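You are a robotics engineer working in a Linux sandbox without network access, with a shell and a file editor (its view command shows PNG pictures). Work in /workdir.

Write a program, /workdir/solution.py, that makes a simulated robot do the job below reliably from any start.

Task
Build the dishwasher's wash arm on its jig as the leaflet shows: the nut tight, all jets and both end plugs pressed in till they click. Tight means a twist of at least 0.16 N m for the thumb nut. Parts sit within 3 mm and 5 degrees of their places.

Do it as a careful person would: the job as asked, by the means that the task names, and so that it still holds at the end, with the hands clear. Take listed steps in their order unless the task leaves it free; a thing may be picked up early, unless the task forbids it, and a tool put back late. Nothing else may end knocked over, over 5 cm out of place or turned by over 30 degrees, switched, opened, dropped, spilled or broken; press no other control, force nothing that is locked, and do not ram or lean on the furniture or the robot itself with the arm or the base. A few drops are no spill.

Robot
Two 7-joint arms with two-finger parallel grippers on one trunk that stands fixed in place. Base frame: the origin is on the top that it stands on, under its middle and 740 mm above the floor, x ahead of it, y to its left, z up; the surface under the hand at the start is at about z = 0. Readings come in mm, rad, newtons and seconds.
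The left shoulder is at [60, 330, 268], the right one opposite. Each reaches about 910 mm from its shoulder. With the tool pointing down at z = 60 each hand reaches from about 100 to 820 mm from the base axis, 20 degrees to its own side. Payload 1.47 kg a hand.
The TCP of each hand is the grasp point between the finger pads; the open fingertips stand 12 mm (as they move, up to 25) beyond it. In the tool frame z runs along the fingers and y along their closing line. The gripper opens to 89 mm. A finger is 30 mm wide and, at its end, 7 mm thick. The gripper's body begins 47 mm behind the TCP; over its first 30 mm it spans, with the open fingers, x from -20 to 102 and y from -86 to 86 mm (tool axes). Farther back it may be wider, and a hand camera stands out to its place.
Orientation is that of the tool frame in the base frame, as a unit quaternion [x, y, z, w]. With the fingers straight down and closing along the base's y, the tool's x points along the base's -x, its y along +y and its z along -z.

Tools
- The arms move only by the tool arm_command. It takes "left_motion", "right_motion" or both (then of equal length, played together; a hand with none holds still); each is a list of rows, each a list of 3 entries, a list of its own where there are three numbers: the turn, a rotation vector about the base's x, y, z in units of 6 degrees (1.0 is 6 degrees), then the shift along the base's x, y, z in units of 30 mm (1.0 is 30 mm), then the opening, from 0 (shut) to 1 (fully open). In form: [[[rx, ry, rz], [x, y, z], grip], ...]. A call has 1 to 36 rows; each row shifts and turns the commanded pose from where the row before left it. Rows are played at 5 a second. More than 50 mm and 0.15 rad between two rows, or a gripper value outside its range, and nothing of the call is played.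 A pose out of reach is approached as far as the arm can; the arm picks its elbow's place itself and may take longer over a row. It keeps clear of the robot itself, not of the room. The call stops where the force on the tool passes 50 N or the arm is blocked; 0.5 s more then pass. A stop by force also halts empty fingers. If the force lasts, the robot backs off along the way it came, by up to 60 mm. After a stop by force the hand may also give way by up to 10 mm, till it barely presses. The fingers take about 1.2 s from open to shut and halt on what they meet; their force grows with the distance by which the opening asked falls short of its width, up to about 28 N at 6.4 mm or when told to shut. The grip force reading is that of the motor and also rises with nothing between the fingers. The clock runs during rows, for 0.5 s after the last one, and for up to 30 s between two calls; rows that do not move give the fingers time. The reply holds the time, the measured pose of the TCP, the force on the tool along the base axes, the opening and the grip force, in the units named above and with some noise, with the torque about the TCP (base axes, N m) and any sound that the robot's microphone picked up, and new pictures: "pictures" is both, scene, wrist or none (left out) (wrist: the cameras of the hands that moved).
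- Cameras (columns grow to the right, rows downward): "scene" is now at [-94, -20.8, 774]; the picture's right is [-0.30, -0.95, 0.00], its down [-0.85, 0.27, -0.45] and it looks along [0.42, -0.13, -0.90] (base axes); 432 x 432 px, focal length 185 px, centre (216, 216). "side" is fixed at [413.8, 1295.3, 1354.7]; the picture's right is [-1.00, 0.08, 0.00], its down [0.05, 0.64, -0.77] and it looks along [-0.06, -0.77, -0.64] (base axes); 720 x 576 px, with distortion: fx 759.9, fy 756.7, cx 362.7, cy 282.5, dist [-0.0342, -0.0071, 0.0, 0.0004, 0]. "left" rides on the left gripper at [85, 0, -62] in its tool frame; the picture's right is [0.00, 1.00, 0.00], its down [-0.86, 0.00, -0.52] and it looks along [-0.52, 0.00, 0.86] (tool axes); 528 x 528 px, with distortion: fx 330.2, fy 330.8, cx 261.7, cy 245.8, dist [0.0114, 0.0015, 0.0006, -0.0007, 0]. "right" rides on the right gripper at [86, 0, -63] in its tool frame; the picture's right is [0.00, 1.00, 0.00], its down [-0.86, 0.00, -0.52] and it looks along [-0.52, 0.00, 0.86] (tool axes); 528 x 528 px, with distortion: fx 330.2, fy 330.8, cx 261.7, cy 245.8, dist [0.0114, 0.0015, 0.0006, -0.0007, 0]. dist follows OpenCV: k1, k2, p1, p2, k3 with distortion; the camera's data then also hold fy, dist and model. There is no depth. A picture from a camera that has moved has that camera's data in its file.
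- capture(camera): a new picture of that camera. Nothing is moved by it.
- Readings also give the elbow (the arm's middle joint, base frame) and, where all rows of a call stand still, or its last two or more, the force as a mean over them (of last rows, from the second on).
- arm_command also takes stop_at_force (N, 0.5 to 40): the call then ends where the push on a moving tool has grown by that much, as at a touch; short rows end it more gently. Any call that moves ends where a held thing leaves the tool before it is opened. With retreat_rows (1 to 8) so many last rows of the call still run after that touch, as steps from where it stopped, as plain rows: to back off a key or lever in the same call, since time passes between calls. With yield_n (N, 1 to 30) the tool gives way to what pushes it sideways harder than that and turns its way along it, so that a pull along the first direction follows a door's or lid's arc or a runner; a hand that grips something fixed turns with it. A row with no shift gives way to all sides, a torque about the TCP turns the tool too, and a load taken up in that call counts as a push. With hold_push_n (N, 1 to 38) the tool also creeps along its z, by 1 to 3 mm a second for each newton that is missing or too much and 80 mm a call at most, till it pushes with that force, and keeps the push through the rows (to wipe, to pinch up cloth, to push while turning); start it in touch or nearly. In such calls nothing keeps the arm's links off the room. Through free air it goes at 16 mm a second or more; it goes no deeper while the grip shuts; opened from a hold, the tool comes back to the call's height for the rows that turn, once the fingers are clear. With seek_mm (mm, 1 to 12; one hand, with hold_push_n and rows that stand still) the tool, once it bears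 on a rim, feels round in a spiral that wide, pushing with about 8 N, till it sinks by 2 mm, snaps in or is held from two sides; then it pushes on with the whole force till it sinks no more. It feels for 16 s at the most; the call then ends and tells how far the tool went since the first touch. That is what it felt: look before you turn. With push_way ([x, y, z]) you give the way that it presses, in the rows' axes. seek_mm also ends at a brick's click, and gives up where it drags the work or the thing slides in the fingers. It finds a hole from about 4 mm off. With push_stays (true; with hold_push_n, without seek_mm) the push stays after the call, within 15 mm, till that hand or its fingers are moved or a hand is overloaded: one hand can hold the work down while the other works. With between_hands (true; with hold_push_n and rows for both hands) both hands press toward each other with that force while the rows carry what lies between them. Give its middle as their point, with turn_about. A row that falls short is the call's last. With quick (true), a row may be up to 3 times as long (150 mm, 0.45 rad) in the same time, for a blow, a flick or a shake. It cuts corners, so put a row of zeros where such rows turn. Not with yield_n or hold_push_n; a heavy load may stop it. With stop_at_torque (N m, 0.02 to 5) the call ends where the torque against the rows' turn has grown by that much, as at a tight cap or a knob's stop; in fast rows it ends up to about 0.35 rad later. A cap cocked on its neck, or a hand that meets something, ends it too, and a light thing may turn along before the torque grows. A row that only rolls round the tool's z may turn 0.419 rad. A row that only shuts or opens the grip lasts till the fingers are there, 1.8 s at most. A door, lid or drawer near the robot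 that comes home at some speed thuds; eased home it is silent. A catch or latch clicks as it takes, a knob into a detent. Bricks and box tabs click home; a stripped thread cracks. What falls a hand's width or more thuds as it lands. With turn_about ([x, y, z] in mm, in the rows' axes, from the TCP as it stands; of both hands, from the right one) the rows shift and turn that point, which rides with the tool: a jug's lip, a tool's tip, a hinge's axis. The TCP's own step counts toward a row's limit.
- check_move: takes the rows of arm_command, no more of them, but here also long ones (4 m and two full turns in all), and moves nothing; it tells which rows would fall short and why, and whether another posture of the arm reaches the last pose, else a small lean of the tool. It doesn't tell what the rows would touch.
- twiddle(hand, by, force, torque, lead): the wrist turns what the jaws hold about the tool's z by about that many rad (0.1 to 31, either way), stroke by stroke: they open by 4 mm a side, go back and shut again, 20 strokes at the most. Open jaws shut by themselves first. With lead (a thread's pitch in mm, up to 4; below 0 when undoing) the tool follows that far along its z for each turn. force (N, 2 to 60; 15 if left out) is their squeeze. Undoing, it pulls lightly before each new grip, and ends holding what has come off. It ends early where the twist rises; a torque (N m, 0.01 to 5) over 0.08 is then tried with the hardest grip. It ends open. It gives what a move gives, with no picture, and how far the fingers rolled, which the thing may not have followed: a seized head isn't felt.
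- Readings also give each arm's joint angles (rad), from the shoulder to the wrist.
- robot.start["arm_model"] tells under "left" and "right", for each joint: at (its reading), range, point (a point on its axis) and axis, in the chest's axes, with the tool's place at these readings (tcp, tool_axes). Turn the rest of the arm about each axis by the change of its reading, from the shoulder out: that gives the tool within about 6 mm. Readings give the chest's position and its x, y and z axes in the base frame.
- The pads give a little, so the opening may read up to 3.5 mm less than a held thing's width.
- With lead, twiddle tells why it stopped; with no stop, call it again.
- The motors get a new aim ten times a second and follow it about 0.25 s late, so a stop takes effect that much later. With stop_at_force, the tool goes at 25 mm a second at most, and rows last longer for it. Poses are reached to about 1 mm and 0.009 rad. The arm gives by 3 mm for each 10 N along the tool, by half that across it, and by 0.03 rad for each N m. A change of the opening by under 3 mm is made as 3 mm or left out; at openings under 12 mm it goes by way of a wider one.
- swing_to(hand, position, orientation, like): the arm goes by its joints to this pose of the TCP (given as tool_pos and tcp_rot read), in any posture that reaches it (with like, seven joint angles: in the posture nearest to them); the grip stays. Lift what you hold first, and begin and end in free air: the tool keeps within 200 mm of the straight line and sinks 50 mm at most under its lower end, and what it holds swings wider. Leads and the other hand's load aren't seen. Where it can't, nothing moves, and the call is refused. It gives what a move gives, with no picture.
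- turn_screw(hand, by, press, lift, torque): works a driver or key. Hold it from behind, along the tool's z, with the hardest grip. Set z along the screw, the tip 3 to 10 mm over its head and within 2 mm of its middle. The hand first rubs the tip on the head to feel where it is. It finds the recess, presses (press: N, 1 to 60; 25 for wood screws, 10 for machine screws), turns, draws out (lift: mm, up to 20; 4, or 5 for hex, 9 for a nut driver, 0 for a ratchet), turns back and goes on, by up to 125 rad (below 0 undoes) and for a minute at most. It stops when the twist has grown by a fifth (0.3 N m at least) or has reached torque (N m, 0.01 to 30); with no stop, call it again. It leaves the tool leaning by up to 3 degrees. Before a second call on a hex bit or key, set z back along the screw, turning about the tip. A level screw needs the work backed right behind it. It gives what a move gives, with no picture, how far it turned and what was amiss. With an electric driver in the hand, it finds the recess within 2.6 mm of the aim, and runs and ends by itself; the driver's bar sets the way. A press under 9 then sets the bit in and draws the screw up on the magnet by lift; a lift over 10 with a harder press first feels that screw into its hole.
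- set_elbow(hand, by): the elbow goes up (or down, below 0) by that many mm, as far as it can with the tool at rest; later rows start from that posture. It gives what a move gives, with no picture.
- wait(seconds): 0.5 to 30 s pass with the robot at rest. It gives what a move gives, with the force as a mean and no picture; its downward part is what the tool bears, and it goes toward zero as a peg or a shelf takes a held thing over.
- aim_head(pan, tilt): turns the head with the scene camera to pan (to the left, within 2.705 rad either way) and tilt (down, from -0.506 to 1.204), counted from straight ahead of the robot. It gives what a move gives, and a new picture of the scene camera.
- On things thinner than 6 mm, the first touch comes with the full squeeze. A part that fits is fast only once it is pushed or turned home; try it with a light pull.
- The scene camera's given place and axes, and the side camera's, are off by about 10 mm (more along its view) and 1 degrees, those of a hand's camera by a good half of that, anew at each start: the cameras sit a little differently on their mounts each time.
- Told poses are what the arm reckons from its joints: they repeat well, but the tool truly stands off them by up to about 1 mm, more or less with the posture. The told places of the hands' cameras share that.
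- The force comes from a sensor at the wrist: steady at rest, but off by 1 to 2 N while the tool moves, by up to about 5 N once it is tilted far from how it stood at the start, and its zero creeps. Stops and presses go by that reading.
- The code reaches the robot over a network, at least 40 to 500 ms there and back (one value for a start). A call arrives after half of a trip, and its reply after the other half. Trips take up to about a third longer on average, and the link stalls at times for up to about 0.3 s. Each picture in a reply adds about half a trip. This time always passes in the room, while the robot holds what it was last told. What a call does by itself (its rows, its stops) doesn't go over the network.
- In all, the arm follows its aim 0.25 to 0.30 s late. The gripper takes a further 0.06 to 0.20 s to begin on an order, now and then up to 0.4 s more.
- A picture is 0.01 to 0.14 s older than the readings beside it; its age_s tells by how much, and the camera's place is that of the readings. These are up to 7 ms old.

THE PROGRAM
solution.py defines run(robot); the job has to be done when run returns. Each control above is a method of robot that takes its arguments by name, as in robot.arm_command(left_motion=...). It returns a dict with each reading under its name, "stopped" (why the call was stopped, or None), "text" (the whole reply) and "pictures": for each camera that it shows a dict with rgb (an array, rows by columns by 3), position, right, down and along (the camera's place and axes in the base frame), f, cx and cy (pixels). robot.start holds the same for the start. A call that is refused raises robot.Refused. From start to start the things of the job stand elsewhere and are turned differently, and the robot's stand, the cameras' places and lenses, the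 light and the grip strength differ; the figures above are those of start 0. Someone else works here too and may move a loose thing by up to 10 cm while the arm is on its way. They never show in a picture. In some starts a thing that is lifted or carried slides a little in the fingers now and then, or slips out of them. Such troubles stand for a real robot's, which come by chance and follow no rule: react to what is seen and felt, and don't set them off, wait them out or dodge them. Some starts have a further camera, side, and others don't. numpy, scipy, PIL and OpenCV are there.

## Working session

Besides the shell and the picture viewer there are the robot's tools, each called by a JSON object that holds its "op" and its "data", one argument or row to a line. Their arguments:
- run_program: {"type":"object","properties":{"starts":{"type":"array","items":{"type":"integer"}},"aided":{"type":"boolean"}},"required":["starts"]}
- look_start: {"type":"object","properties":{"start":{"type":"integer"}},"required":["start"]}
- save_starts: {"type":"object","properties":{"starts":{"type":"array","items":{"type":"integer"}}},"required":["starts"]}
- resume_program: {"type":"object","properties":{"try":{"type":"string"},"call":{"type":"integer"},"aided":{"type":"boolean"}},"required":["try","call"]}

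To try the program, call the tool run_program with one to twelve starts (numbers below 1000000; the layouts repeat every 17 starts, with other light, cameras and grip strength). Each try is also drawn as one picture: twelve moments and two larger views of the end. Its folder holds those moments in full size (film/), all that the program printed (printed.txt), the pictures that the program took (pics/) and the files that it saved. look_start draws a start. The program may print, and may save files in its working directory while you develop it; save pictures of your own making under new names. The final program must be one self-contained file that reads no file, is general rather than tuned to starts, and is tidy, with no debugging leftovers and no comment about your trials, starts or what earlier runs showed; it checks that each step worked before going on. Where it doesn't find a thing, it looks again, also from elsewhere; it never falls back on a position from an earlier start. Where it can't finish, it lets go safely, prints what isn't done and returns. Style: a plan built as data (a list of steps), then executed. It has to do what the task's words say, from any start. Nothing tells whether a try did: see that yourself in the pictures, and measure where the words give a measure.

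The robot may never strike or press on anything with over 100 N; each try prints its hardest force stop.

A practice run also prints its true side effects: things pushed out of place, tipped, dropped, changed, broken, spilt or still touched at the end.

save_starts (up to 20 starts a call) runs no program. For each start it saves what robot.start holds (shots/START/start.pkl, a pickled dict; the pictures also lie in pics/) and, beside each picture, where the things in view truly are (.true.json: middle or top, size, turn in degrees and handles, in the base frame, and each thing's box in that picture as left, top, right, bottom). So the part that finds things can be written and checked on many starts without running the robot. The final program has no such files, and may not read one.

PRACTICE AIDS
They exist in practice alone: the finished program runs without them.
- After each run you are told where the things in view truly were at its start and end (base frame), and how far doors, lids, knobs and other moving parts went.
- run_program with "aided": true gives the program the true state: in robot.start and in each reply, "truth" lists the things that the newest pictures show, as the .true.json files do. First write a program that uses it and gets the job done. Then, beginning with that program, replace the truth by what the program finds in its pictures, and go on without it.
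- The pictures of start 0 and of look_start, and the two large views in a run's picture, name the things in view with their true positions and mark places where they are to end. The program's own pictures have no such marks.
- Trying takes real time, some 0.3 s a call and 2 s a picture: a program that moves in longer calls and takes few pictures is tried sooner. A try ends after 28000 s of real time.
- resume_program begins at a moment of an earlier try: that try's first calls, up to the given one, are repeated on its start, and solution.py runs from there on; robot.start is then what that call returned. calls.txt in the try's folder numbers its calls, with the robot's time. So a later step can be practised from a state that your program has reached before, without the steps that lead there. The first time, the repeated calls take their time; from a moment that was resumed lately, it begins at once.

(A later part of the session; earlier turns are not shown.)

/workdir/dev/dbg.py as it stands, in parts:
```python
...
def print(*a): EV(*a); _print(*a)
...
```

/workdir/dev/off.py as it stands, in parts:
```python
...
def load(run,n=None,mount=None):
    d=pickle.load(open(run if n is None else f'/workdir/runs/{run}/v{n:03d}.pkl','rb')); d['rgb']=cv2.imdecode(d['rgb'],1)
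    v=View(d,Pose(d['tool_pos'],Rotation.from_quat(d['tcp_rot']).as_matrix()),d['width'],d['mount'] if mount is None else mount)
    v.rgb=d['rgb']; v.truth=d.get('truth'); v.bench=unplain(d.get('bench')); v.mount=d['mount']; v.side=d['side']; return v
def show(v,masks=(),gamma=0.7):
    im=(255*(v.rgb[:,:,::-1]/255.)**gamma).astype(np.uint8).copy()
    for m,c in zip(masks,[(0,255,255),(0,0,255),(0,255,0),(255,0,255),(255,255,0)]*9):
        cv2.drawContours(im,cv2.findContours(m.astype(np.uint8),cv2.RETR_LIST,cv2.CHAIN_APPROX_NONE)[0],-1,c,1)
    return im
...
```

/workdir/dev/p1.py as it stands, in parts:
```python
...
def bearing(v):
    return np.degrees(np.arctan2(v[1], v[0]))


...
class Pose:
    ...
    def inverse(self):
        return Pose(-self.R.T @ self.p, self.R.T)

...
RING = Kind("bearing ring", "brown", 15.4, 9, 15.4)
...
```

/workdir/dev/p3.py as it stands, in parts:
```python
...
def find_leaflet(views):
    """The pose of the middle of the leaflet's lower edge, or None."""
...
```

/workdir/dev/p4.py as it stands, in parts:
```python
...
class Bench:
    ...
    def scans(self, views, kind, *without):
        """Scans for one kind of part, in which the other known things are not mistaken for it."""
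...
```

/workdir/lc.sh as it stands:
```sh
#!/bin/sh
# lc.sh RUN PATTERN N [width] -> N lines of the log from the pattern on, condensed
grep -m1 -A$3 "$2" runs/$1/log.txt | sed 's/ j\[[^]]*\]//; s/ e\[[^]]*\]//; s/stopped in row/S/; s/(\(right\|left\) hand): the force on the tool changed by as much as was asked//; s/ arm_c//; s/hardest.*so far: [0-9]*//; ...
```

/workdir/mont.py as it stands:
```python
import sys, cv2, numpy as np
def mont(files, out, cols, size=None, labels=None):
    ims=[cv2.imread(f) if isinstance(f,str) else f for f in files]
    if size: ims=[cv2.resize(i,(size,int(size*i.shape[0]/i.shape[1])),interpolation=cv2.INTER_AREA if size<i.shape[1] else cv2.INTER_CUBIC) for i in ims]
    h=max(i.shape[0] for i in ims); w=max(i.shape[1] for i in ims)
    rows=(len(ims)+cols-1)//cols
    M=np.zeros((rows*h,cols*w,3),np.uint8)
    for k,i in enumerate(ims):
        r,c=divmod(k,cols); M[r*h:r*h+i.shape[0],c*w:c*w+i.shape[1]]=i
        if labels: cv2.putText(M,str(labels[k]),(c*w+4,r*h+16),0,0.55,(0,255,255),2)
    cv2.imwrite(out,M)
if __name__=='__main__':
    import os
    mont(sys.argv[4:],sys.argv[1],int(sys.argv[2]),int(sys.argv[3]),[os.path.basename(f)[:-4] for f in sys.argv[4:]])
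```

```bash
cd /workdir && ./lc.sh 017_start35 "blue jet slipped" 150 | grep -v "^#[0-9]* [0-9.]* r n[1245] \|swing\|capture\|^found" | head -64
```

```text
!! blue jet at 42 mm: the blue jet slipped out
#231 478.3 r n3 p[ 303.9 -390.8 82.6] a[22.3 0. -0.4] F[0.4 0.1 0.1] w39.9
#232 479.6 r n3 p[ 303.9 -390.7 134.9] a[22.3 0.2 -0.4] F[0.5 0.4 0. ] w39.9
sight blue jet [ 302.4 -284.3 8.5] ax[ 0.1 -1. 0. ] d[ -1.8 106.8 -47.7] err[-1.4 0.7 -0.5] tilt90 yaw0.0
#242 493.1 r n8 p[ 379.4 -366.7 148.7] a[128.2 0.3 -0. ] F[0.6 0. 0. ] w88.8
#244 496.6 r n6 p[ 379.8 -295.8 138. ] a[60. -7.8 0.1] F[ 0.5 -0.2 0.3] w88.8
#250 503.6 r n6 p[ 379.5 -294.6 136.9] a[107.4 -8. 0.1] F[ 0.7 0.1 -0.1] w88.8
#258 516.7 r n8 p[ 379.5 -281.1 137.3] a[-39.9 -7.9 0.2] F[ 0.9 -0.1 0.3] w88.8
sight blue jet [ 303.9 -283.8 8.5] ax[ 0. -1. 0.] d[1.5 0.5 0. ] err[-0.1 1.2 -0.5] tilt90 yaw0.0
#265 527.4 r n18 p[ 379.4 -287.7 118.8] a[-179.2 -0.2 -0.1] F[0.7 0.5 0.1] w40.5
sight blue jet [ 303.5 -283.7 8.5] ax[-0. -1. 0.] d[-0.4 0.1 0. ] err[-0.6 1.3 -0.5] tilt90 yaw0.0
!! blue jet at 42 mm: the blue jet has moved
#268 530.6 r n3 p[ 313.5 -286.3 118.1] a[-179.1 0. 0.3] F[0.9 0. 0.2] w40.5
sight blue jet [ 303.4 -283.7 8.5] ax[ 0. -1. 0.] d[-0. 0. 0.] err[-0.5 1.3 -0.5] tilt90 yaw0.0
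!! blue jet at 42 mm: the blue jet has moved
#275 536.6 r n3 p[ 312.6 -286.9 119.3] a[179.4 0.2 -0.1] F[0.6 0.3 0.3] w40.5
sight blue jet [ 303.5 -283.5 8.5] ax[ 0. -1. 0.] d[ 0. 0.2 -0. ] err[-0.4 1.5 -0.5] tilt90 yaw0.0
#282 542.6 r n3 p[ 311.7 -286.1 55. ] a[-178.6 -0.3 0.1] F[0.9 0.4 0.1] w40.5
#284 546.0 r n8 saf=6 p[ 313.5 -286.2 27.3] a[-178.4 -0.1 0.1] F[0.7 0.4 0.2] w40.5
#285 547.9 r n3 p[ 313.4 -286.2 27.3] a[-178.4 -0.2 0.1] F[0.6 0.3 0.1] w26.1
#286 549.1 r n3 p[ 312.6 -286.2 73.3] a[-178.4 -0.1 0.1] F[0.8 0.5 0.1] w26.1
#289 554.6 r n11 p[287.1 75. 51.9] a[152.2 0.1 0.1] F[0.8 0.4 0. ] w26.1
#291 559.2 r n11 saf=3 p[287.2 74.8 25.8] a[152.2 0.1 0.1] F[ 0.6 -0.3 0.6] w26.1 S 11 
#292 560.9 r n3 p[287.2 74.8 25.8] a[152.2 0.1 0.1] F[ 0.8 0. -0.1] w37.5
#293 562.2 r n3 p[286.8 74.7 94.3] a[152.2 0.1 0.1] F[ 0.6 0.2 -0.1] w37.5
#297 567.5 r n15 p[278.3 77.2 119.2] a[-117.7 -0.1 0.2] F[0.7 0.3 0. ] w30.9
sight blue jet [280.5 81.5 8.5] ax[-0.5 -0.9 0. ] d[ 0.7 -0.5 0. ] err[-0.9 0.9 0.5] tilt90 yaw-28.0
!! blue jet at 42 mm: the blue jet has moved
#299 569.5 r n3 p[278.3 77.3 119.2] a[-117.9 -0.1 0.2] F[0.7 0.3 0. ] w39.6
sight blue jet [280.7 81.5 8.5] ax[-0.5 -0.9 0. ] d[ 0.1 -0.1 0. ] err[-0.8 0.8 0.5] tilt90 yaw-28.0
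#306 575.5 r n3 p[277.1 76.2 54.6] a[-118.9 0.1 0.2] F[0.6 0.3 0.2] w30.9
#308 578.9 r n8 saf=6 p[278.9 76.4 27.3] a[-118.9 -0. 0.2] F[0.8 0.1 0.2] w30.9
#309 580.7 r n3 p[278.9 76.3 27.3] a[-118.9 -0. 0.2] F[0.8 0.3 0.1] w16.8
#310 582.0 r n3 p[278. 76.5 73.6] a[-118.9 -0. 0.2] F[ 0.3 0.2 -0.2] w16.8
#313 587.0 r n11 saf=3 p[278.6 78.4 27.2] a[-117.9 -0. 0.2] F[0.7 0.3 0.6] w16.8 S 11 
#314 588.5 r n3 p[278.6 78.4 27.2] a[-117.9 -0. 0.2] F[1. 0.4 0.2] w28.8
#315 589.8 r n3 p[278.4 78.2 95.2] a[-117.9 -0.1 0.2] F[ 0.8 0.4 -0.1] w28.8
sight blue jet [280.6 83.1 8.4] ax[-0.5 -0.9 -0. ] d[-0.6 -0. 0. ] err[-0.8 0.5 0.4] tilt90 yaw-27.0
#321 594.3 r n3 p[277.9 77.6 55.1] a[-117.9 0.3 -0.2] F[1. 0.3 0.1] w31.5
#322 596.8 r n9 saf=6 p[278. 77.9 26.6] a[-117.9 0.3 -0.2] F[0.9 0.1 0.1] w31.5
#323 598.7 r n3 p[277.9 77.8 26.4] a[-117.9 0.3 -0.2] F[0.8 0.2 0.2] w16.8
#324 599.9 r n3 p[277.8 77.4 72.7] a[-117.9 0.3 -0.2] F[0.8 0.3 0. ] w16.8
#327 605.0 r n11 saf=3 p[278.1 78.1 26.6] a[-117.9 0.3 -0.2] F[0.6 0. 0.9] w16.8 S 10 
#328 606.4 r n3 p[278.1 78.1 26.5] a[-117.9 0.3 -0.2] F[0.8 0.3 0.3] w28.8
#329 607.7 r n3 p[277.9 78.7 95.3] a[-117.9 0.3 -0.2] F[ 0.6 0.2 -0.1] w28.8
sight blue jet [279.6 84.3 8.4] ax[-0.5 -0.9 0. ] d[-1.3 1. 0. ] err[-0.9 0.7 0.4] tilt90 yaw-28.0
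#335 612.2 r n3 p[275.6 79.5 54.8] a[-119.1 -0. 0. ] F[1.3 0.1 0.1] w31.5
#337 615.8 r n9 saf=6 p[276.6 79.6 27. ] a[-119.1 -0. 0. ] F[0.9 0.3 0.4] w31.5
#338 617.5 r n3 p[277.4 79.2 27.1] a[-119.1 0.1 -0.5] F[1. 0.4 0.1] w16.8
#339 618.8 r n3 p[277. 79.1 73.6] a[-119.1 0.1 -0.5] F[ 0.5 0.2 -0.1] w16.8
#342 624.0 r n11 saf=3 p[278.4 78.4 26.7] a[-118.3 0.1 -0.5] F[0.5 0.2 0.8] w16.8 S 11 
#343 625.6 r n3 p[278.4 78.4 26.7] a[-118.3 0.1 -0.5] F[0.8 0.6 0.5] w28.5
#344 626.9 r n3 p[277.9 78. 95.4] a[-118.3 -0. -0.5] F[1.1 0.3 0.3] w28.5
sight blue jet [280.2 83.8 8.5] ax[-0.5 -0.9 0. ] d[-0.7 0.5 0.1] err[-0.3 1.2 0.5] tilt90 yaw-28.0
#350 631.5 r n3 p[276.3 78.7 54. ] a[-119.2 -0.3 0.6] F[0.8 0.5 0.1] w31.5
#352 635.0 r n9 saf=6 p[276.7 78.8 27. ] a[-119.1 -0.3 0.6] F[0.9 0.4 0.3] w31.5
#353 636.8 r n3 p[276.8 78.8 27. ] a[-119.1 -0.3 0.6] F[1. 0.3 0.3] w17.1
#354 638.1 r n3 p[276.6 78.8 73.2] a[-119.2 -0.3 0.6] F[0.6 0.2 0.3] w17.1
#357 643.2 r n11 saf=3 p[277.8 78.4 26.5] a[-118.1 -0.3 0.6] F[0.6 0.3 0.8] w17.1 S 11 
#358 644.7 r n3 p[277.8 78.4 26.5] a[-118.1 -0.3 0.6] F[0.7 0.4 0.4] w28.8
#359 646.0 r n3 p[277.5 78.3 95.1] a[-118.1 -0.3 0.6] F[0.7 0.5 0.5] w28.8
sight blue jet [280.6 83.8 8.4] ax[-0.5 -0.9 0. ] d[-0.2 0.2 0. ] err[-0.9 1.1 0.4] tilt90 yaw-28.0
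#365 650.5 r n3 p[277.9 78.8 54.5] a[-118.7 0.1 0.1] F[0.7 0.4 0.2] w31.5
#366 652.8 r n8 saf=6 p[277.7 79. 27.5] a[-118.7 -0.1 0.1] F[0.9 0.6 0.5] w31.5
```

```bash
cd /workdir && grep " r " runs/017_start37/log.txt | head -4 | cut -c1-200; grep -E "^#(62|68) " runs/017_start37/log.txt | cut -c1-200; cat > /tmp/a.py <<'E'
exec(open('/workdir/dev/off.py').read())
fs=sorted(glob.glob('/workdir/runs/017_start39/v*.pkl'))
print([f[-7:-4] for f in fs[:14]])
v=load(fs[11]); b=v.bench
print(b.leaflet[1].local.inverse().p,bearing(b.leaflet[1].local.inverse().R[:,0]))
for f in fs[:9]:
    w=load(f,mount=v.mount); l=find_leaflet([w]); print(f[-7:-4],l and (l.p,bearing(l.R[:,0])))
sc=b.scans([v],RING)[0]
cv2.imwrite('/workdir/v/a.png',show(v,[sc.blind,sc.mask]))
E
python3 /tmp/a.py
```

```text
#2 3.0 r arm_c n6  p[ 330.2 -499.7  347.9] a[-0.1 -0.   0. ] F[ 0.2 -0.4  0.3] w88.8 j[-1.1 -0.6  0.4  2.2  0.2  1.5  2.4] e[  18. -216.  540.]
#4 6.9 r arm_c n15  p[ 480.4 -499.8  339.4] a[90.   0.1  0.1] F[-0.1 -0.3  0.1] w88.8 j[-0.8 -0.1  0.4  1.8  0.   1.4  1.2] e[  89. -332.  564.]
#5 8.3 r swing n0  p[ 480.3 -499.9  339.1] a[90.  -0.   0.2] F[-0.2 -0.1  0.2] w88.8 j[-0.4 -0.1  0.   1.8  0.   1.4  1.2] e[  85. -340.  564.]
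#180 407.8 r arm_c n5  p[ 430.7 -383.5  302. ] a[96.8 -9.5  0.2] F[-0.4 -0.4 -0.1] w88.8 j[-0.3 -0.4  0.2  2.2 -0.1  1.3  1.4] e[   1. -304.  559.]
#62 93.0 l swing n0  p[ 185.3 -207.7  117.1] a[87.8 -0.1 -0.2] F[ 0.2 -0.2  0.2] w67.5 j[ 0.5  0.7  1.   1.8 -0.7  1.   0.2] e[218. 197. 483.]
#68 101.1 l arm_c n3  p[ 184.9 -207.6   71.4] a[87.7  0.2  0. ] F[ 0.6  0.1 -3.4] w54.0 j[ 0.5  0.7  1.   1.8 -0.7  1.   0.2] e[227. 183. 466.]
['010', '014', '018', '022', '025', '029', '033', '037', '041', '047', '068', '080', '085', '089']
[ 366.08 -359.54    0.  ] 0.453526448759348
010 None
014 None
018 None
022 (array([ 495.04, -282.03,    0.  ]), np.float64(9.169440438130495))
025 None
029 None
033 None
037 None
041 None
```

View /workdir/v/a.png

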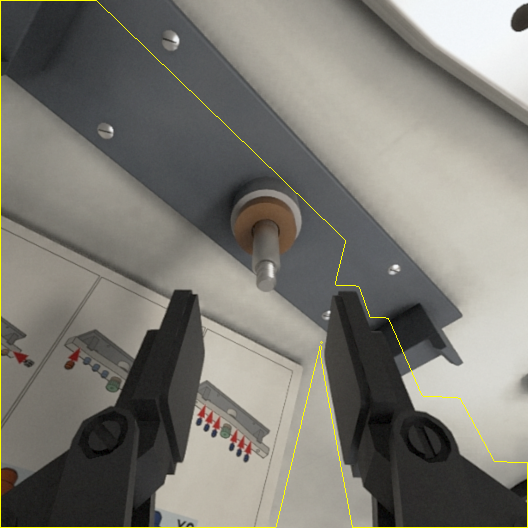

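```bash
cd /workdir; cat mk.sh; wc -l dev/p*.py dev/dbg.py; cat dev/p1.py
```

```text
#!/bin/sh
# ./mk.sh [extra dev files]  -> solution.py ; ./mk.sh final -> without the development wrapper
cd /workdir
if [ "$1" = final ]; then cat dev/p1.py dev/p2.py dev/p3.py dev/p4.py > solution.py
else cat dev/p1.py dev/p2.py dev/p3.py dev/p4.py dev/dbg.py "$@" > solution.py; fi
python3 -c "import runpy; runpy.run_path('solution.py')" && wc -l solution.py
  280 dev/p1.py
  202 dev/p2.py
  431 dev/p3.py
  766 dev/p4.py
   74 dev/dbg.py
 1753 total
"""Builds the dishwasher's wash arm on its jig, as the leaflet shows.

The job is the list PLAN at the end of this file. Everything is found with the two hand
cameras, which are first calibrated on the holes of the wash arm. Lengths are in mm and angles
in degrees, in the robot's base frame unless said otherwise.
"""
import itertools
from contextlib import suppress
from dataclasses import dataclass, field

import cv2
import numpy as np
from scipy.ndimage import binary_fill_holes, map_coordinates
from scipy.optimize import least_squares
from scipy.spatial.transform import Rotation

# ------------------------------------------------------------------------------------ geometry

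UP = np.array([0.0, 0.0, 1.0])
TOOL_DOWN = np.diag([-1.0, 1.0, -1.0])


def unit(v):
    return np.asarray(v, float) / np.linalg.norm(v, axis=-1, keepdims=True)


def wrap(angle):
    return (angle + 180) % 360 - 180


def bearing(v):
    return np.degrees(np.arctan2(v[1], v[0]))


def heading(angle):
    return np.array([np.cos(np.radians(angle)), np.sin(np.radians(angle)), 0.0])


def turn(rotvec):
    return Rotation.from_rotvec(np.radians(rotvec)).as_matrix()


def turn_onto(a, b):
    """The smallest rotation that takes direction a to direction b."""
    axis = np.cross(a, b)
    size = np.linalg.norm(axis)
    if size < 1e-9:
        return np.eye(3) if np.dot(a, b) > 0 else turn(180 * unit(np.cross(a, [0.6, 0.8, 0.01])))
    return turn(axis / size * np.degrees(np.arctan2(size, np.dot(a, b))))


def attitude(yaw, pitch=0.0, roll=0.0):
    """A tool orientation. At yaw 0 the camera looks along +x; pitch swings the fingers that way."""
    return Rotation.from_euler("ZYX", [yaw, -pitch, roll], degrees=True).as_matrix() @ TOOL_DOWN


def angles(R):
    """The yaw, pitch and roll of a tool orientation."""
    return Rotation.from_matrix(R @ TOOL_DOWN).as_euler("ZYX", degrees=True) * [1, -1, 1]


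class Pose:
    """A position p and a rotation matrix R. Calling it carries points out of its frame."""

    def __init__(self, p=(0, 0, 0), R=np.eye(3)):
        self.p, self.R = np.array(p, float), np.array(R, float)

    def __call__(self, points):
        return np.asarray(points, float) @ self.R.T + self.p

    def __mul__(self, other):
        return Pose(self(other.p), self.R @ other.R)

    def inverse(self):
        return Pose(-self.R.T @ self.p, self.R.T)

    def shifted(self, shift):
        return Pose(self.p + shift, self.R)

    def at_height(self, z):
        return Pose([*self.p[:2], z], self.R)

    def toward(self, other, share):
        swing = Rotation.from_matrix(other.R @ self.R.T).as_rotvec(degrees=True)
        return Pose(self.p + share * (other.p - self.p), turn(share * swing) @ self.R)

    def error_to(self, other):
        swing = Rotation.from_matrix(other.R @ self.R.T).magnitude()
        return np.linalg.norm(other.p - self.p), np.degrees(swing)

    @property
    def axis(self):
        return self.R[:, 2]


def flat_pose(x, y, z, yaw):
    return Pose([x, y, z], turn(yaw * UP))


def disc(radius, z=0.0):
    """Points round a level circle."""
    around = np.linspace(0, 2 * np.pi, 32, endpoint=False)
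    return np.column_stack([radius * np.cos(around), radius * np.sin(around), np.full(32, float(z))])


def corners(low, high):
    return np.array(list(itertools.product(*zip(low, high))), float)


def box_points(low, high, spacing):
    """Points all over the faces of a box."""
    ticks = [np.linspace(a, b, int(abs(b - a) / spacing) + 2) for a, b in zip(low, high)]
    grid = np.stack(np.meshgrid(*ticks), -1).reshape(-1, 3)
    return grid[(np.isclose(grid, low) | np.isclose(grid, high)).any(1)]


class Solid:
    """An obstacle: a box between two corners in a frame, widened in x and y by a radius."""

    def __init__(self, frame, low, high, radius=0.0):
        self.local = frame.inverse()
        self.middle, self.half = np.add(low, high) / 2, np.abs(np.subtract(high, low)) / 2
        self.radius = radius
        rim = disc(radius)[::2] if radius else np.zeros((1, 3))
        self.hull = frame(np.unique(box_points(low, high, 80), axis=0)[:, None] + rim).reshape(-1, 3)

    def distance(self, points):
        q = np.abs(self.local(points) - self.middle) - self.half
        side = (np.linalg.norm(np.maximum(q[:, :2], 0), axis=1)
                + np.minimum(q[:, :2].max(1), 0) - self.radius)
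        return (np.hypot(np.maximum(side, 0), np.maximum(q[:, 2], 0))
                + np.minimum(np.maximum(side, q[:, 2]), 0))


def post(frame, radius, bottom, top):
    return Solid(frame, (0, 0, bottom), (0, 0, top), radius)


def clearance(points, solids, enough=25.0):
    """The least distance from the points to the solids, up to `enough`."""
    middle = (points.min(0) + points.max(0)) / 2
    reach = np.linalg.norm(points - middle, axis=1).max() + enough
    near = [s for s in solids if s.distance(middle[None])[0] < reach]
    return min([enough] + [s.distance(points).min() for s in near])


# ----------------------------------------------------------------------------------- the things

@dataclass(frozen=True)
class Kind:
    """A turned part. Its frame has z along its axis and the origin on the face that bears."""
    name: str
    colour: str
    radius: float
    height: float
    top_radius: float
    taper: float = 0.0
    stem_radius: float = 0.0
    stem: float = 0.0

    def pieces(self):
        """The corners of its convex pieces."""
        head = [(self.radius, 0), (self.radius, self.height - self.taper),
                (self.top_radius, self.height)]
        stem = [(self.stem_radius, -self.stem), (self.stem_radius, 0)]
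        return [np.concatenate([disc(r, z) for r, z in profile])
                for profile in ([head, stem] if self.stem else [head])]

    @property
    def middle(self):
        return (self.height - self.stem) / 2 * UP


RING = Kind("bearing ring", "brown", 15.4, 9, 15.4)
NUT = Kind("thumb nut", "green", 17.0, 18, 17.0)
BLUE_JET = Kind("blue jet", "blue", 8.5, 16, 4.5, 4, 4.2, 10)
ORANGE_JET = Kind("orange jet", "orange", 10.5, 16, 6.5, 4, 5.8, 10)
PLUG = Kind("end plug", "black", 10.4, 21, 8.9, 1.5, 5.6, 12)
WASH_ARM = Kind("wash arm", "steel", 27, 24, 27)

# The wash arm and the jig have their long side along their y.
ARM_END = 190.0
ARM_HOLES = {0: 6.3, 42: 4.6, -42: 4.6, 77: 4.6, -77: 4.6, 112: 4.6, -112: 4.6,
             152: 6.3, -152: 6.3}
ARM_WIDTHS = ((70, 27), (110, 23), (ARM_END, 19))
PLATE_TOP, COLLAR_TOP, COLLAR_RADIUS = 10.0, 30.0, 19.0
SPINDLE_SHOULDER, SPINDLE_TOP = 71.5, 84.0
ARM_SEAT = COLLAR_TOP + RING.height
ARM_TOP = ARM_SEAT + WASH_ARM.height
NUT_SEAT = ARM_TOP + RING.height
TRAY_TOP, TRAY_RIM = 16.0, 24.0


@dataclass(eq=False)
class Part:
    """A part that is "loose", "fitted" or "lost"; a lost one keeps the pose where it was last."""
    kind: Kind
    pose: Pose = None
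    state: str = "lost"
    failed_grasps: list = field(default_factory=list)
    pressed_home: int = 0

    @property
    def middle(self):
        return self.pose(self.kind.middle)

    @property
    def lying(self):
        return abs(self.pose.axis[2]) < 0.7

    @property
    def upset(self):
        """Whether it must be turned over before it can be fitted."""
        return not self.lying if self.kind is PLUG else self.pose.axis[2] < 0.7

    def is_at(self, seat, across, along):
        x, y, z = seat.inverse()(self.pose.p)
        return np.hypot(x, y) < across and abs(z) < along and abs(self.pose.axis @ seat.axis) > 0.9

    def solids(self):
        kind = self.kind
        if kind is WASH_ARM:
            return [Solid(self.pose, (-w, -y, 0), (w, y, kind.height)) for y, w in ARM_WIDTHS]
        return [post(self.pose, kind.radius, 0, kind.height),
                post(self.pose, kind.stem_radius, -kind.stem, 0)]

    def points(self):
        """Points on its surface, in its own frame."""
        if self.kind is WASH_ARM:
            return np.concatenate([box_points((-w, -y, 0), (w, y, self.kind.height), 12)
                                   for y, w in ARM_WIDTHS])
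        return np.concatenate(self.kind.pieces())[::2]


def jig_solids(jig):
    solids = [Solid(jig, (-40, -160, 0), (40, 160, PLATE_TOP)), post(jig, COLLAR_RADIUS, 0, COLLAR_TOP),
              post(jig, 6, 0, SPINDLE_TOP)]
    for end in (-1, 1):
        solids.append(Solid(jig, (-25, 125 * end, 0), (25, 145 * end, ARM_SEAT)))
        solids += [Solid(jig, (17 * s, 125 * end, 0), (25 * s, 145 * end, 56)) for s in (-1, 1)]
    return solids


def leaflet_solids(foot):
    """The leaflet on its stand; `foot` is the middle of its lower edge, with x pointing back."""
    sheet = foot * Pose(R=turn([0, 27, 0]))
    return [Solid(sheet, (0, -215, 0), (25, 215, 300)), Solid(foot, (135, -215, 0), (200, 215, 265)),
            Solid(foot, (70, -215, 0), (200, 215, 120))]


SHOULDERS = {"left": np.array([60.0, 330.0, 0.0]), "right": np.array([60.0, -330.0, 0.0])}
ROBOT_SOLIDS = [Solid(Pose(), (-60, -29, 0), (80, 29, 102)), post(Pose(), 57, 0, 20),
                Solid(Pose(), (-150, -30, 0), (30, 30, 750)),
                *(post(Pose(p), 66, 0, 330) for p in SHOULDERS.values())]


def fingertip(opening):
    """How far the fingertips stand beyond the TCP."""
    return np.interp(opening, [0, 18, 31, 44, 62, 89], [24.3, 25.3, 25.1, 23.8, 20.6, 12.4])


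def finger_boxes(opening):
    """The corners of the boxes that make up both fingers, in the tool frame."""
    h, tip = opening / 2, fingertip(opening)
    finger = [(15, h + 7, tip - 14, tip), (15, h + 12, tip - 38, tip - 14),
              (15, h + 20, tip - 52, tip - 38), (18, h + 36, tip - 62, tip - 52),
              (20, min(h + 52, 86), tip - 95, tip - 62)]
    return [((-x, side * h, z0), (x, side * y, z1)) for x, y, z0, z1 in finger for side in (-1, 1)]


HAND_POINTS = np.concatenate([box_points(low, high, 11) for low, high in (
    ((-20, -52, -77), (37, 52, -47)), ((-38, -52, -170), (38, 52, -77)),
    ((-58, -25, -115), (-38, 25, -78)), ((70, -16, -102), (116, 16, -52)),
    ((38, -16, -125), (70, 16, -75)), ((-48, -48, -300), (48, 48, -170)))])


def gripper_points(opening):
    return np.concatenate([HAND_POINTS] + [box_points(*box, 7) for box in finger_boxes(opening)])
```

```bash
cd /workdir; cat dev/p2.py
```

```text
# --------------------------------------------------------------------------------------- motion

FULL_OPENING = 88.8
REACH = 730.0
SHOULDER_HEIGHT, UPPER_ARM, FOREARM, WRIST_OFFSET, WRIST_TO_TCP = 268.0, 298.0, 351.0, 76.0, 247.0
GIVE = np.array([0.15, 0.15, 0.3])
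PRESS_FORCE = 33.0
CAMERA, LINE_OF_SIGHT = np.array([85.0, 0.0, -62.0]), unit([-0.52, 0.0, 0.86])


class Trouble(Exception):
    """Something did not go as planned; the step may be tried again."""


class DeadEnd(Trouble):
    """Trouble that another try would not mend."""


def viewpoint(point, distance, yaw, pitch):
    """The tool pose from which the hand's camera looks at a point."""
    R = attitude(yaw, pitch)
    return Pose(point - R @ (CAMERA + distance * LINE_OF_SIGHT), R)


class Hand:
    """One arm with its gripper. Moves are reckoned from the measured pose and then checked."""

    def __init__(self, robot, side, readings):
        self.robot, self.side, self.readings = robot, side, readings
        self.shoulder, self.outward = SHOULDERS[side], np.sign(SHOULDERS[side][1])
        self.opening = FULL_OPENING
        self.mount = np.zeros(6)
        self.part = None
        self.hold = None
        self.clicked = False
        self.rest_force = np.zeros(3)

    def reading(self, name):
        return np.array(self.readings[f"{self.side}_{name}"], float)

    @property
    def pose(self):
        return Pose(self.reading("tool_pos"), Rotation.from_quat(self.reading("tcp_rot")).as_matrix())

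    @property
    def width(self):
        return float(self.reading("gripper_width"))

    def twist(self, pose):
        """The wrist's turn in a pose, from 0 at one end of its travel to 360 at the other."""
        return (angles(pose.R)[0] - bearing(pose.p - self.shoulder)) % 360

    def span(self, point):
        return np.linalg.norm((point - self.shoulder)[:2])

    def strain(self, pose):
        """Positive where the arm would be folded so far that its elbow leans back into the room."""
        wrist = pose.p - WRIST_TO_TCP * pose.axis - self.shoulder
        out, up = np.linalg.norm(wrist[:2]) - WRIST_OFFSET, wrist[2] - SHOULDER_HEIGHT
        reach = np.hypot(out, up)
        fold = np.arccos(np.clip((UPPER_ARM ** 2 + reach ** 2 - FOREARM ** 2) / (2 * UPPER_ARM * reach), -1, 1))
        lean = -UPPER_ARM * np.cos(np.arctan2(up, out) + fold)
        return max(lean - np.interp(bearing(wrist) * self.outward, [10, 30], [135, 200]), 148 - reach)

    @property
    def elbow_out(self):
        """How far the elbow sticks out sideways while it is not ahead of the shoulder."""
        x, y, _ = self.reading("elbow") - self.shoulder
        return y * self.outward - max(x, 0)

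    def order(self, control, **arguments):
        try:
            reply = getattr(self.robot, control)(**arguments)
        except self.robot.Refused as refusal:
            raise Trouble(f"the robot refused: {refusal}") from refusal
        self.readings.update(reply)
        self.clicked |= "snap" in reply["text"]
        if self.part and "left the tool" in (reply["stopped"] or ""):
            raise Trouble(f"the {self.part_with('lost').kind.name} slipped out")
        return reply

    def part_with(self, state):
        """Notes that the held part is no longer held, and returns it."""
        part, self.part = self.part, None
        part.pose, part.state = self.pose * self.hold, state
        return part

    def play(self, rows, **options):
        for first in range(0, len(rows), 36):
            reply = self.order("arm_command", **{f"{self.side}_motion": rows[first:first + 36]},
                               **options)
            if reply["stopped"]:
                break
        return reply

    def row(self, shift=(0, 0, 0), swing=(0, 0, 0)):
        return [[float(a) / 6 for a in swing], [float(a) / 30 for a in shift],
                self.opening / FULL_OPENING]

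    def rows(self, poses):
        rows = []
        for a, b in zip([self.pose] + poses, poses):
            rows.append(self.row(b.p - a.p, Rotation.from_matrix(b.R @ a.R.T).as_rotvec(degrees=True)))
        return rows

    def path(self, corners, step=45.0, unwind=True):
        """Poses through the corners. With `unwind` the wrist turns the way that its travel allows."""
        poses, here = [], self.pose
        wrist = np.degrees(self.reading("joint angles")[6]) * self.outward
        twist = wrist + 180 + wrap(self.twist(here) - wrist - 180)
        for there in corners:
            change = wrap(self.twist(there) - twist)
            if unwind and not -8 < twist + change < 368:
                change = self.twist(there) - twist
            sweep = wrap(bearing(there.p - self.shoulder) - bearing(here.p - self.shoulder))
            start, end = angles(here.R), angles(there.R)
            end[0] = start[0] + change + sweep
            count = int(max(np.linalg.norm(there.p - here.p) / step,
                            np.linalg.norm(end - start) / 8)) + 1
            poses += [Pose(here.p + (there.p - here.p) * k, attitude(*(start + (end - start) * k)))
                      for k in np.arange(1, count + 1) / count]
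            here, twist = there, twist + change
        return poses

    def can_follow(self, poses):
        rows = self.rows(poses[:-1][::len(poses) // 34 + 1] + poses[-1:])
        try:
            return "fall short" not in self.robot.check_move(**{f"{self.side}_motion": rows})["text"]
        except self.robot.Refused:
            return False

    def follow(self, poses):
        reply = self.play(self.rows(poses) + [self.row()])
        if reply["stopped"]:
            raise Trouble(f"the {self.side} hand was stopped: {reply['stopped']}")

    def go(self, goal, within=2.5):
        """Moves straight to a pose in free air and corrects until it is there."""
        for _ in range(5):
            distance, swing = self.pose.error_to(goal)
            if distance <= within and swing <= 0.7 * within:
                return
            self.follow(self.path([goal if distance > 3 else self.pose.toward(goal, 0.65)], unwind=False))
        distance, swing = self.pose.error_to(goal)
        if distance > within + 2 or swing > 2.5:
            raise Trouble(f"the {self.side} hand did not reach its goal")

    def straighten(self):
        """Brings the elbow back over the line from shoulder to hand, clear of the room."""
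        joints, here = self.reading("joint angles"), self.pose
        if abs(joints[2]) > 0.3:
            wrist = np.radians(self.twist(here) - 180) * self.outward
            like = [np.radians(bearing(here.p - self.shoulder)), joints[1], 0, joints[3], 0, joints[5], wrist]
            with suppress(Trouble):
                self.order("swing_to", hand=self.side, position=here.p.tolist(), like=np.array(like).tolist(),
                           orientation=Rotation.from_matrix(here.R).as_quat().tolist())

    def shift(self, shift, step=45.0, **options):
        count = int(np.linalg.norm(shift) / step) + 1
        return self.play([self.row(np.asarray(shift) / count)] * count + [self.row()], **options)

    def feel(self, shift, force=5.0, step=4.0):
        """Moves slowly out of free air until it touches. Returns whether it did."""
        self.clicked, self.rest_force = False, self.reading("contact_force")
        return bool(self.shift(shift, step, stop_at_force=force)["stopped"])

    def press(self, goal, way, rim=np.inf):
        """Pushes toward a pose in growing steps, straight and without side load, until it clicks.

        Gives up early if it is held up farther off than `rim`. Returns how far short it stays.
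        """
        give = goal.R @ np.diag(GIVE) @ goal.R.T
        for _ in range(14):
            force, gap = self.reading("contact_force") - self.rest_force, (goal.p - self.pose.p) @ way
            push = -force @ way
            if self.clicked or gap < -6 or push > (12 if gap > rim else PRESS_FORCE):
                break
            swing = Rotation.from_matrix(goal.R @ self.pose.R.T).as_rotvec(degrees=True)
            step = give @ (min(12, PRESS_FORCE + 4 - push) * way + 0.7 * (force + push * way))
            if self.play([self.row(step, 0.7 * swing)])["stopped"]:
                break
        self.shift(give @ (self.reading("contact_force") - self.rest_force))
        return gap

    def seek(self, way, force, radius):
        """Feels round for a hole while it pushes along a way."""
        self.play([self.row()] * 3, hold_push_n=force, seek_mm=radius, push_way=way.tolist())

    def jaws(self, opening):
        self.opening = float(np.clip(opening, 0, FULL_OPENING))
        self.play([self.row()] * 3)

    def look(self):
        picture = self.robot.capture(camera=self.side)["pictures"][self.side]
        return View(picture, self.pose, self.width, self.mount)

    def body(self):
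        """Points on the hand and on what it holds, in the tool frame."""
        points = gripper_points(self.width if self.part else self.opening)
        return np.concatenate([points, self.hold(self.part.points())]) if self.part else points
```

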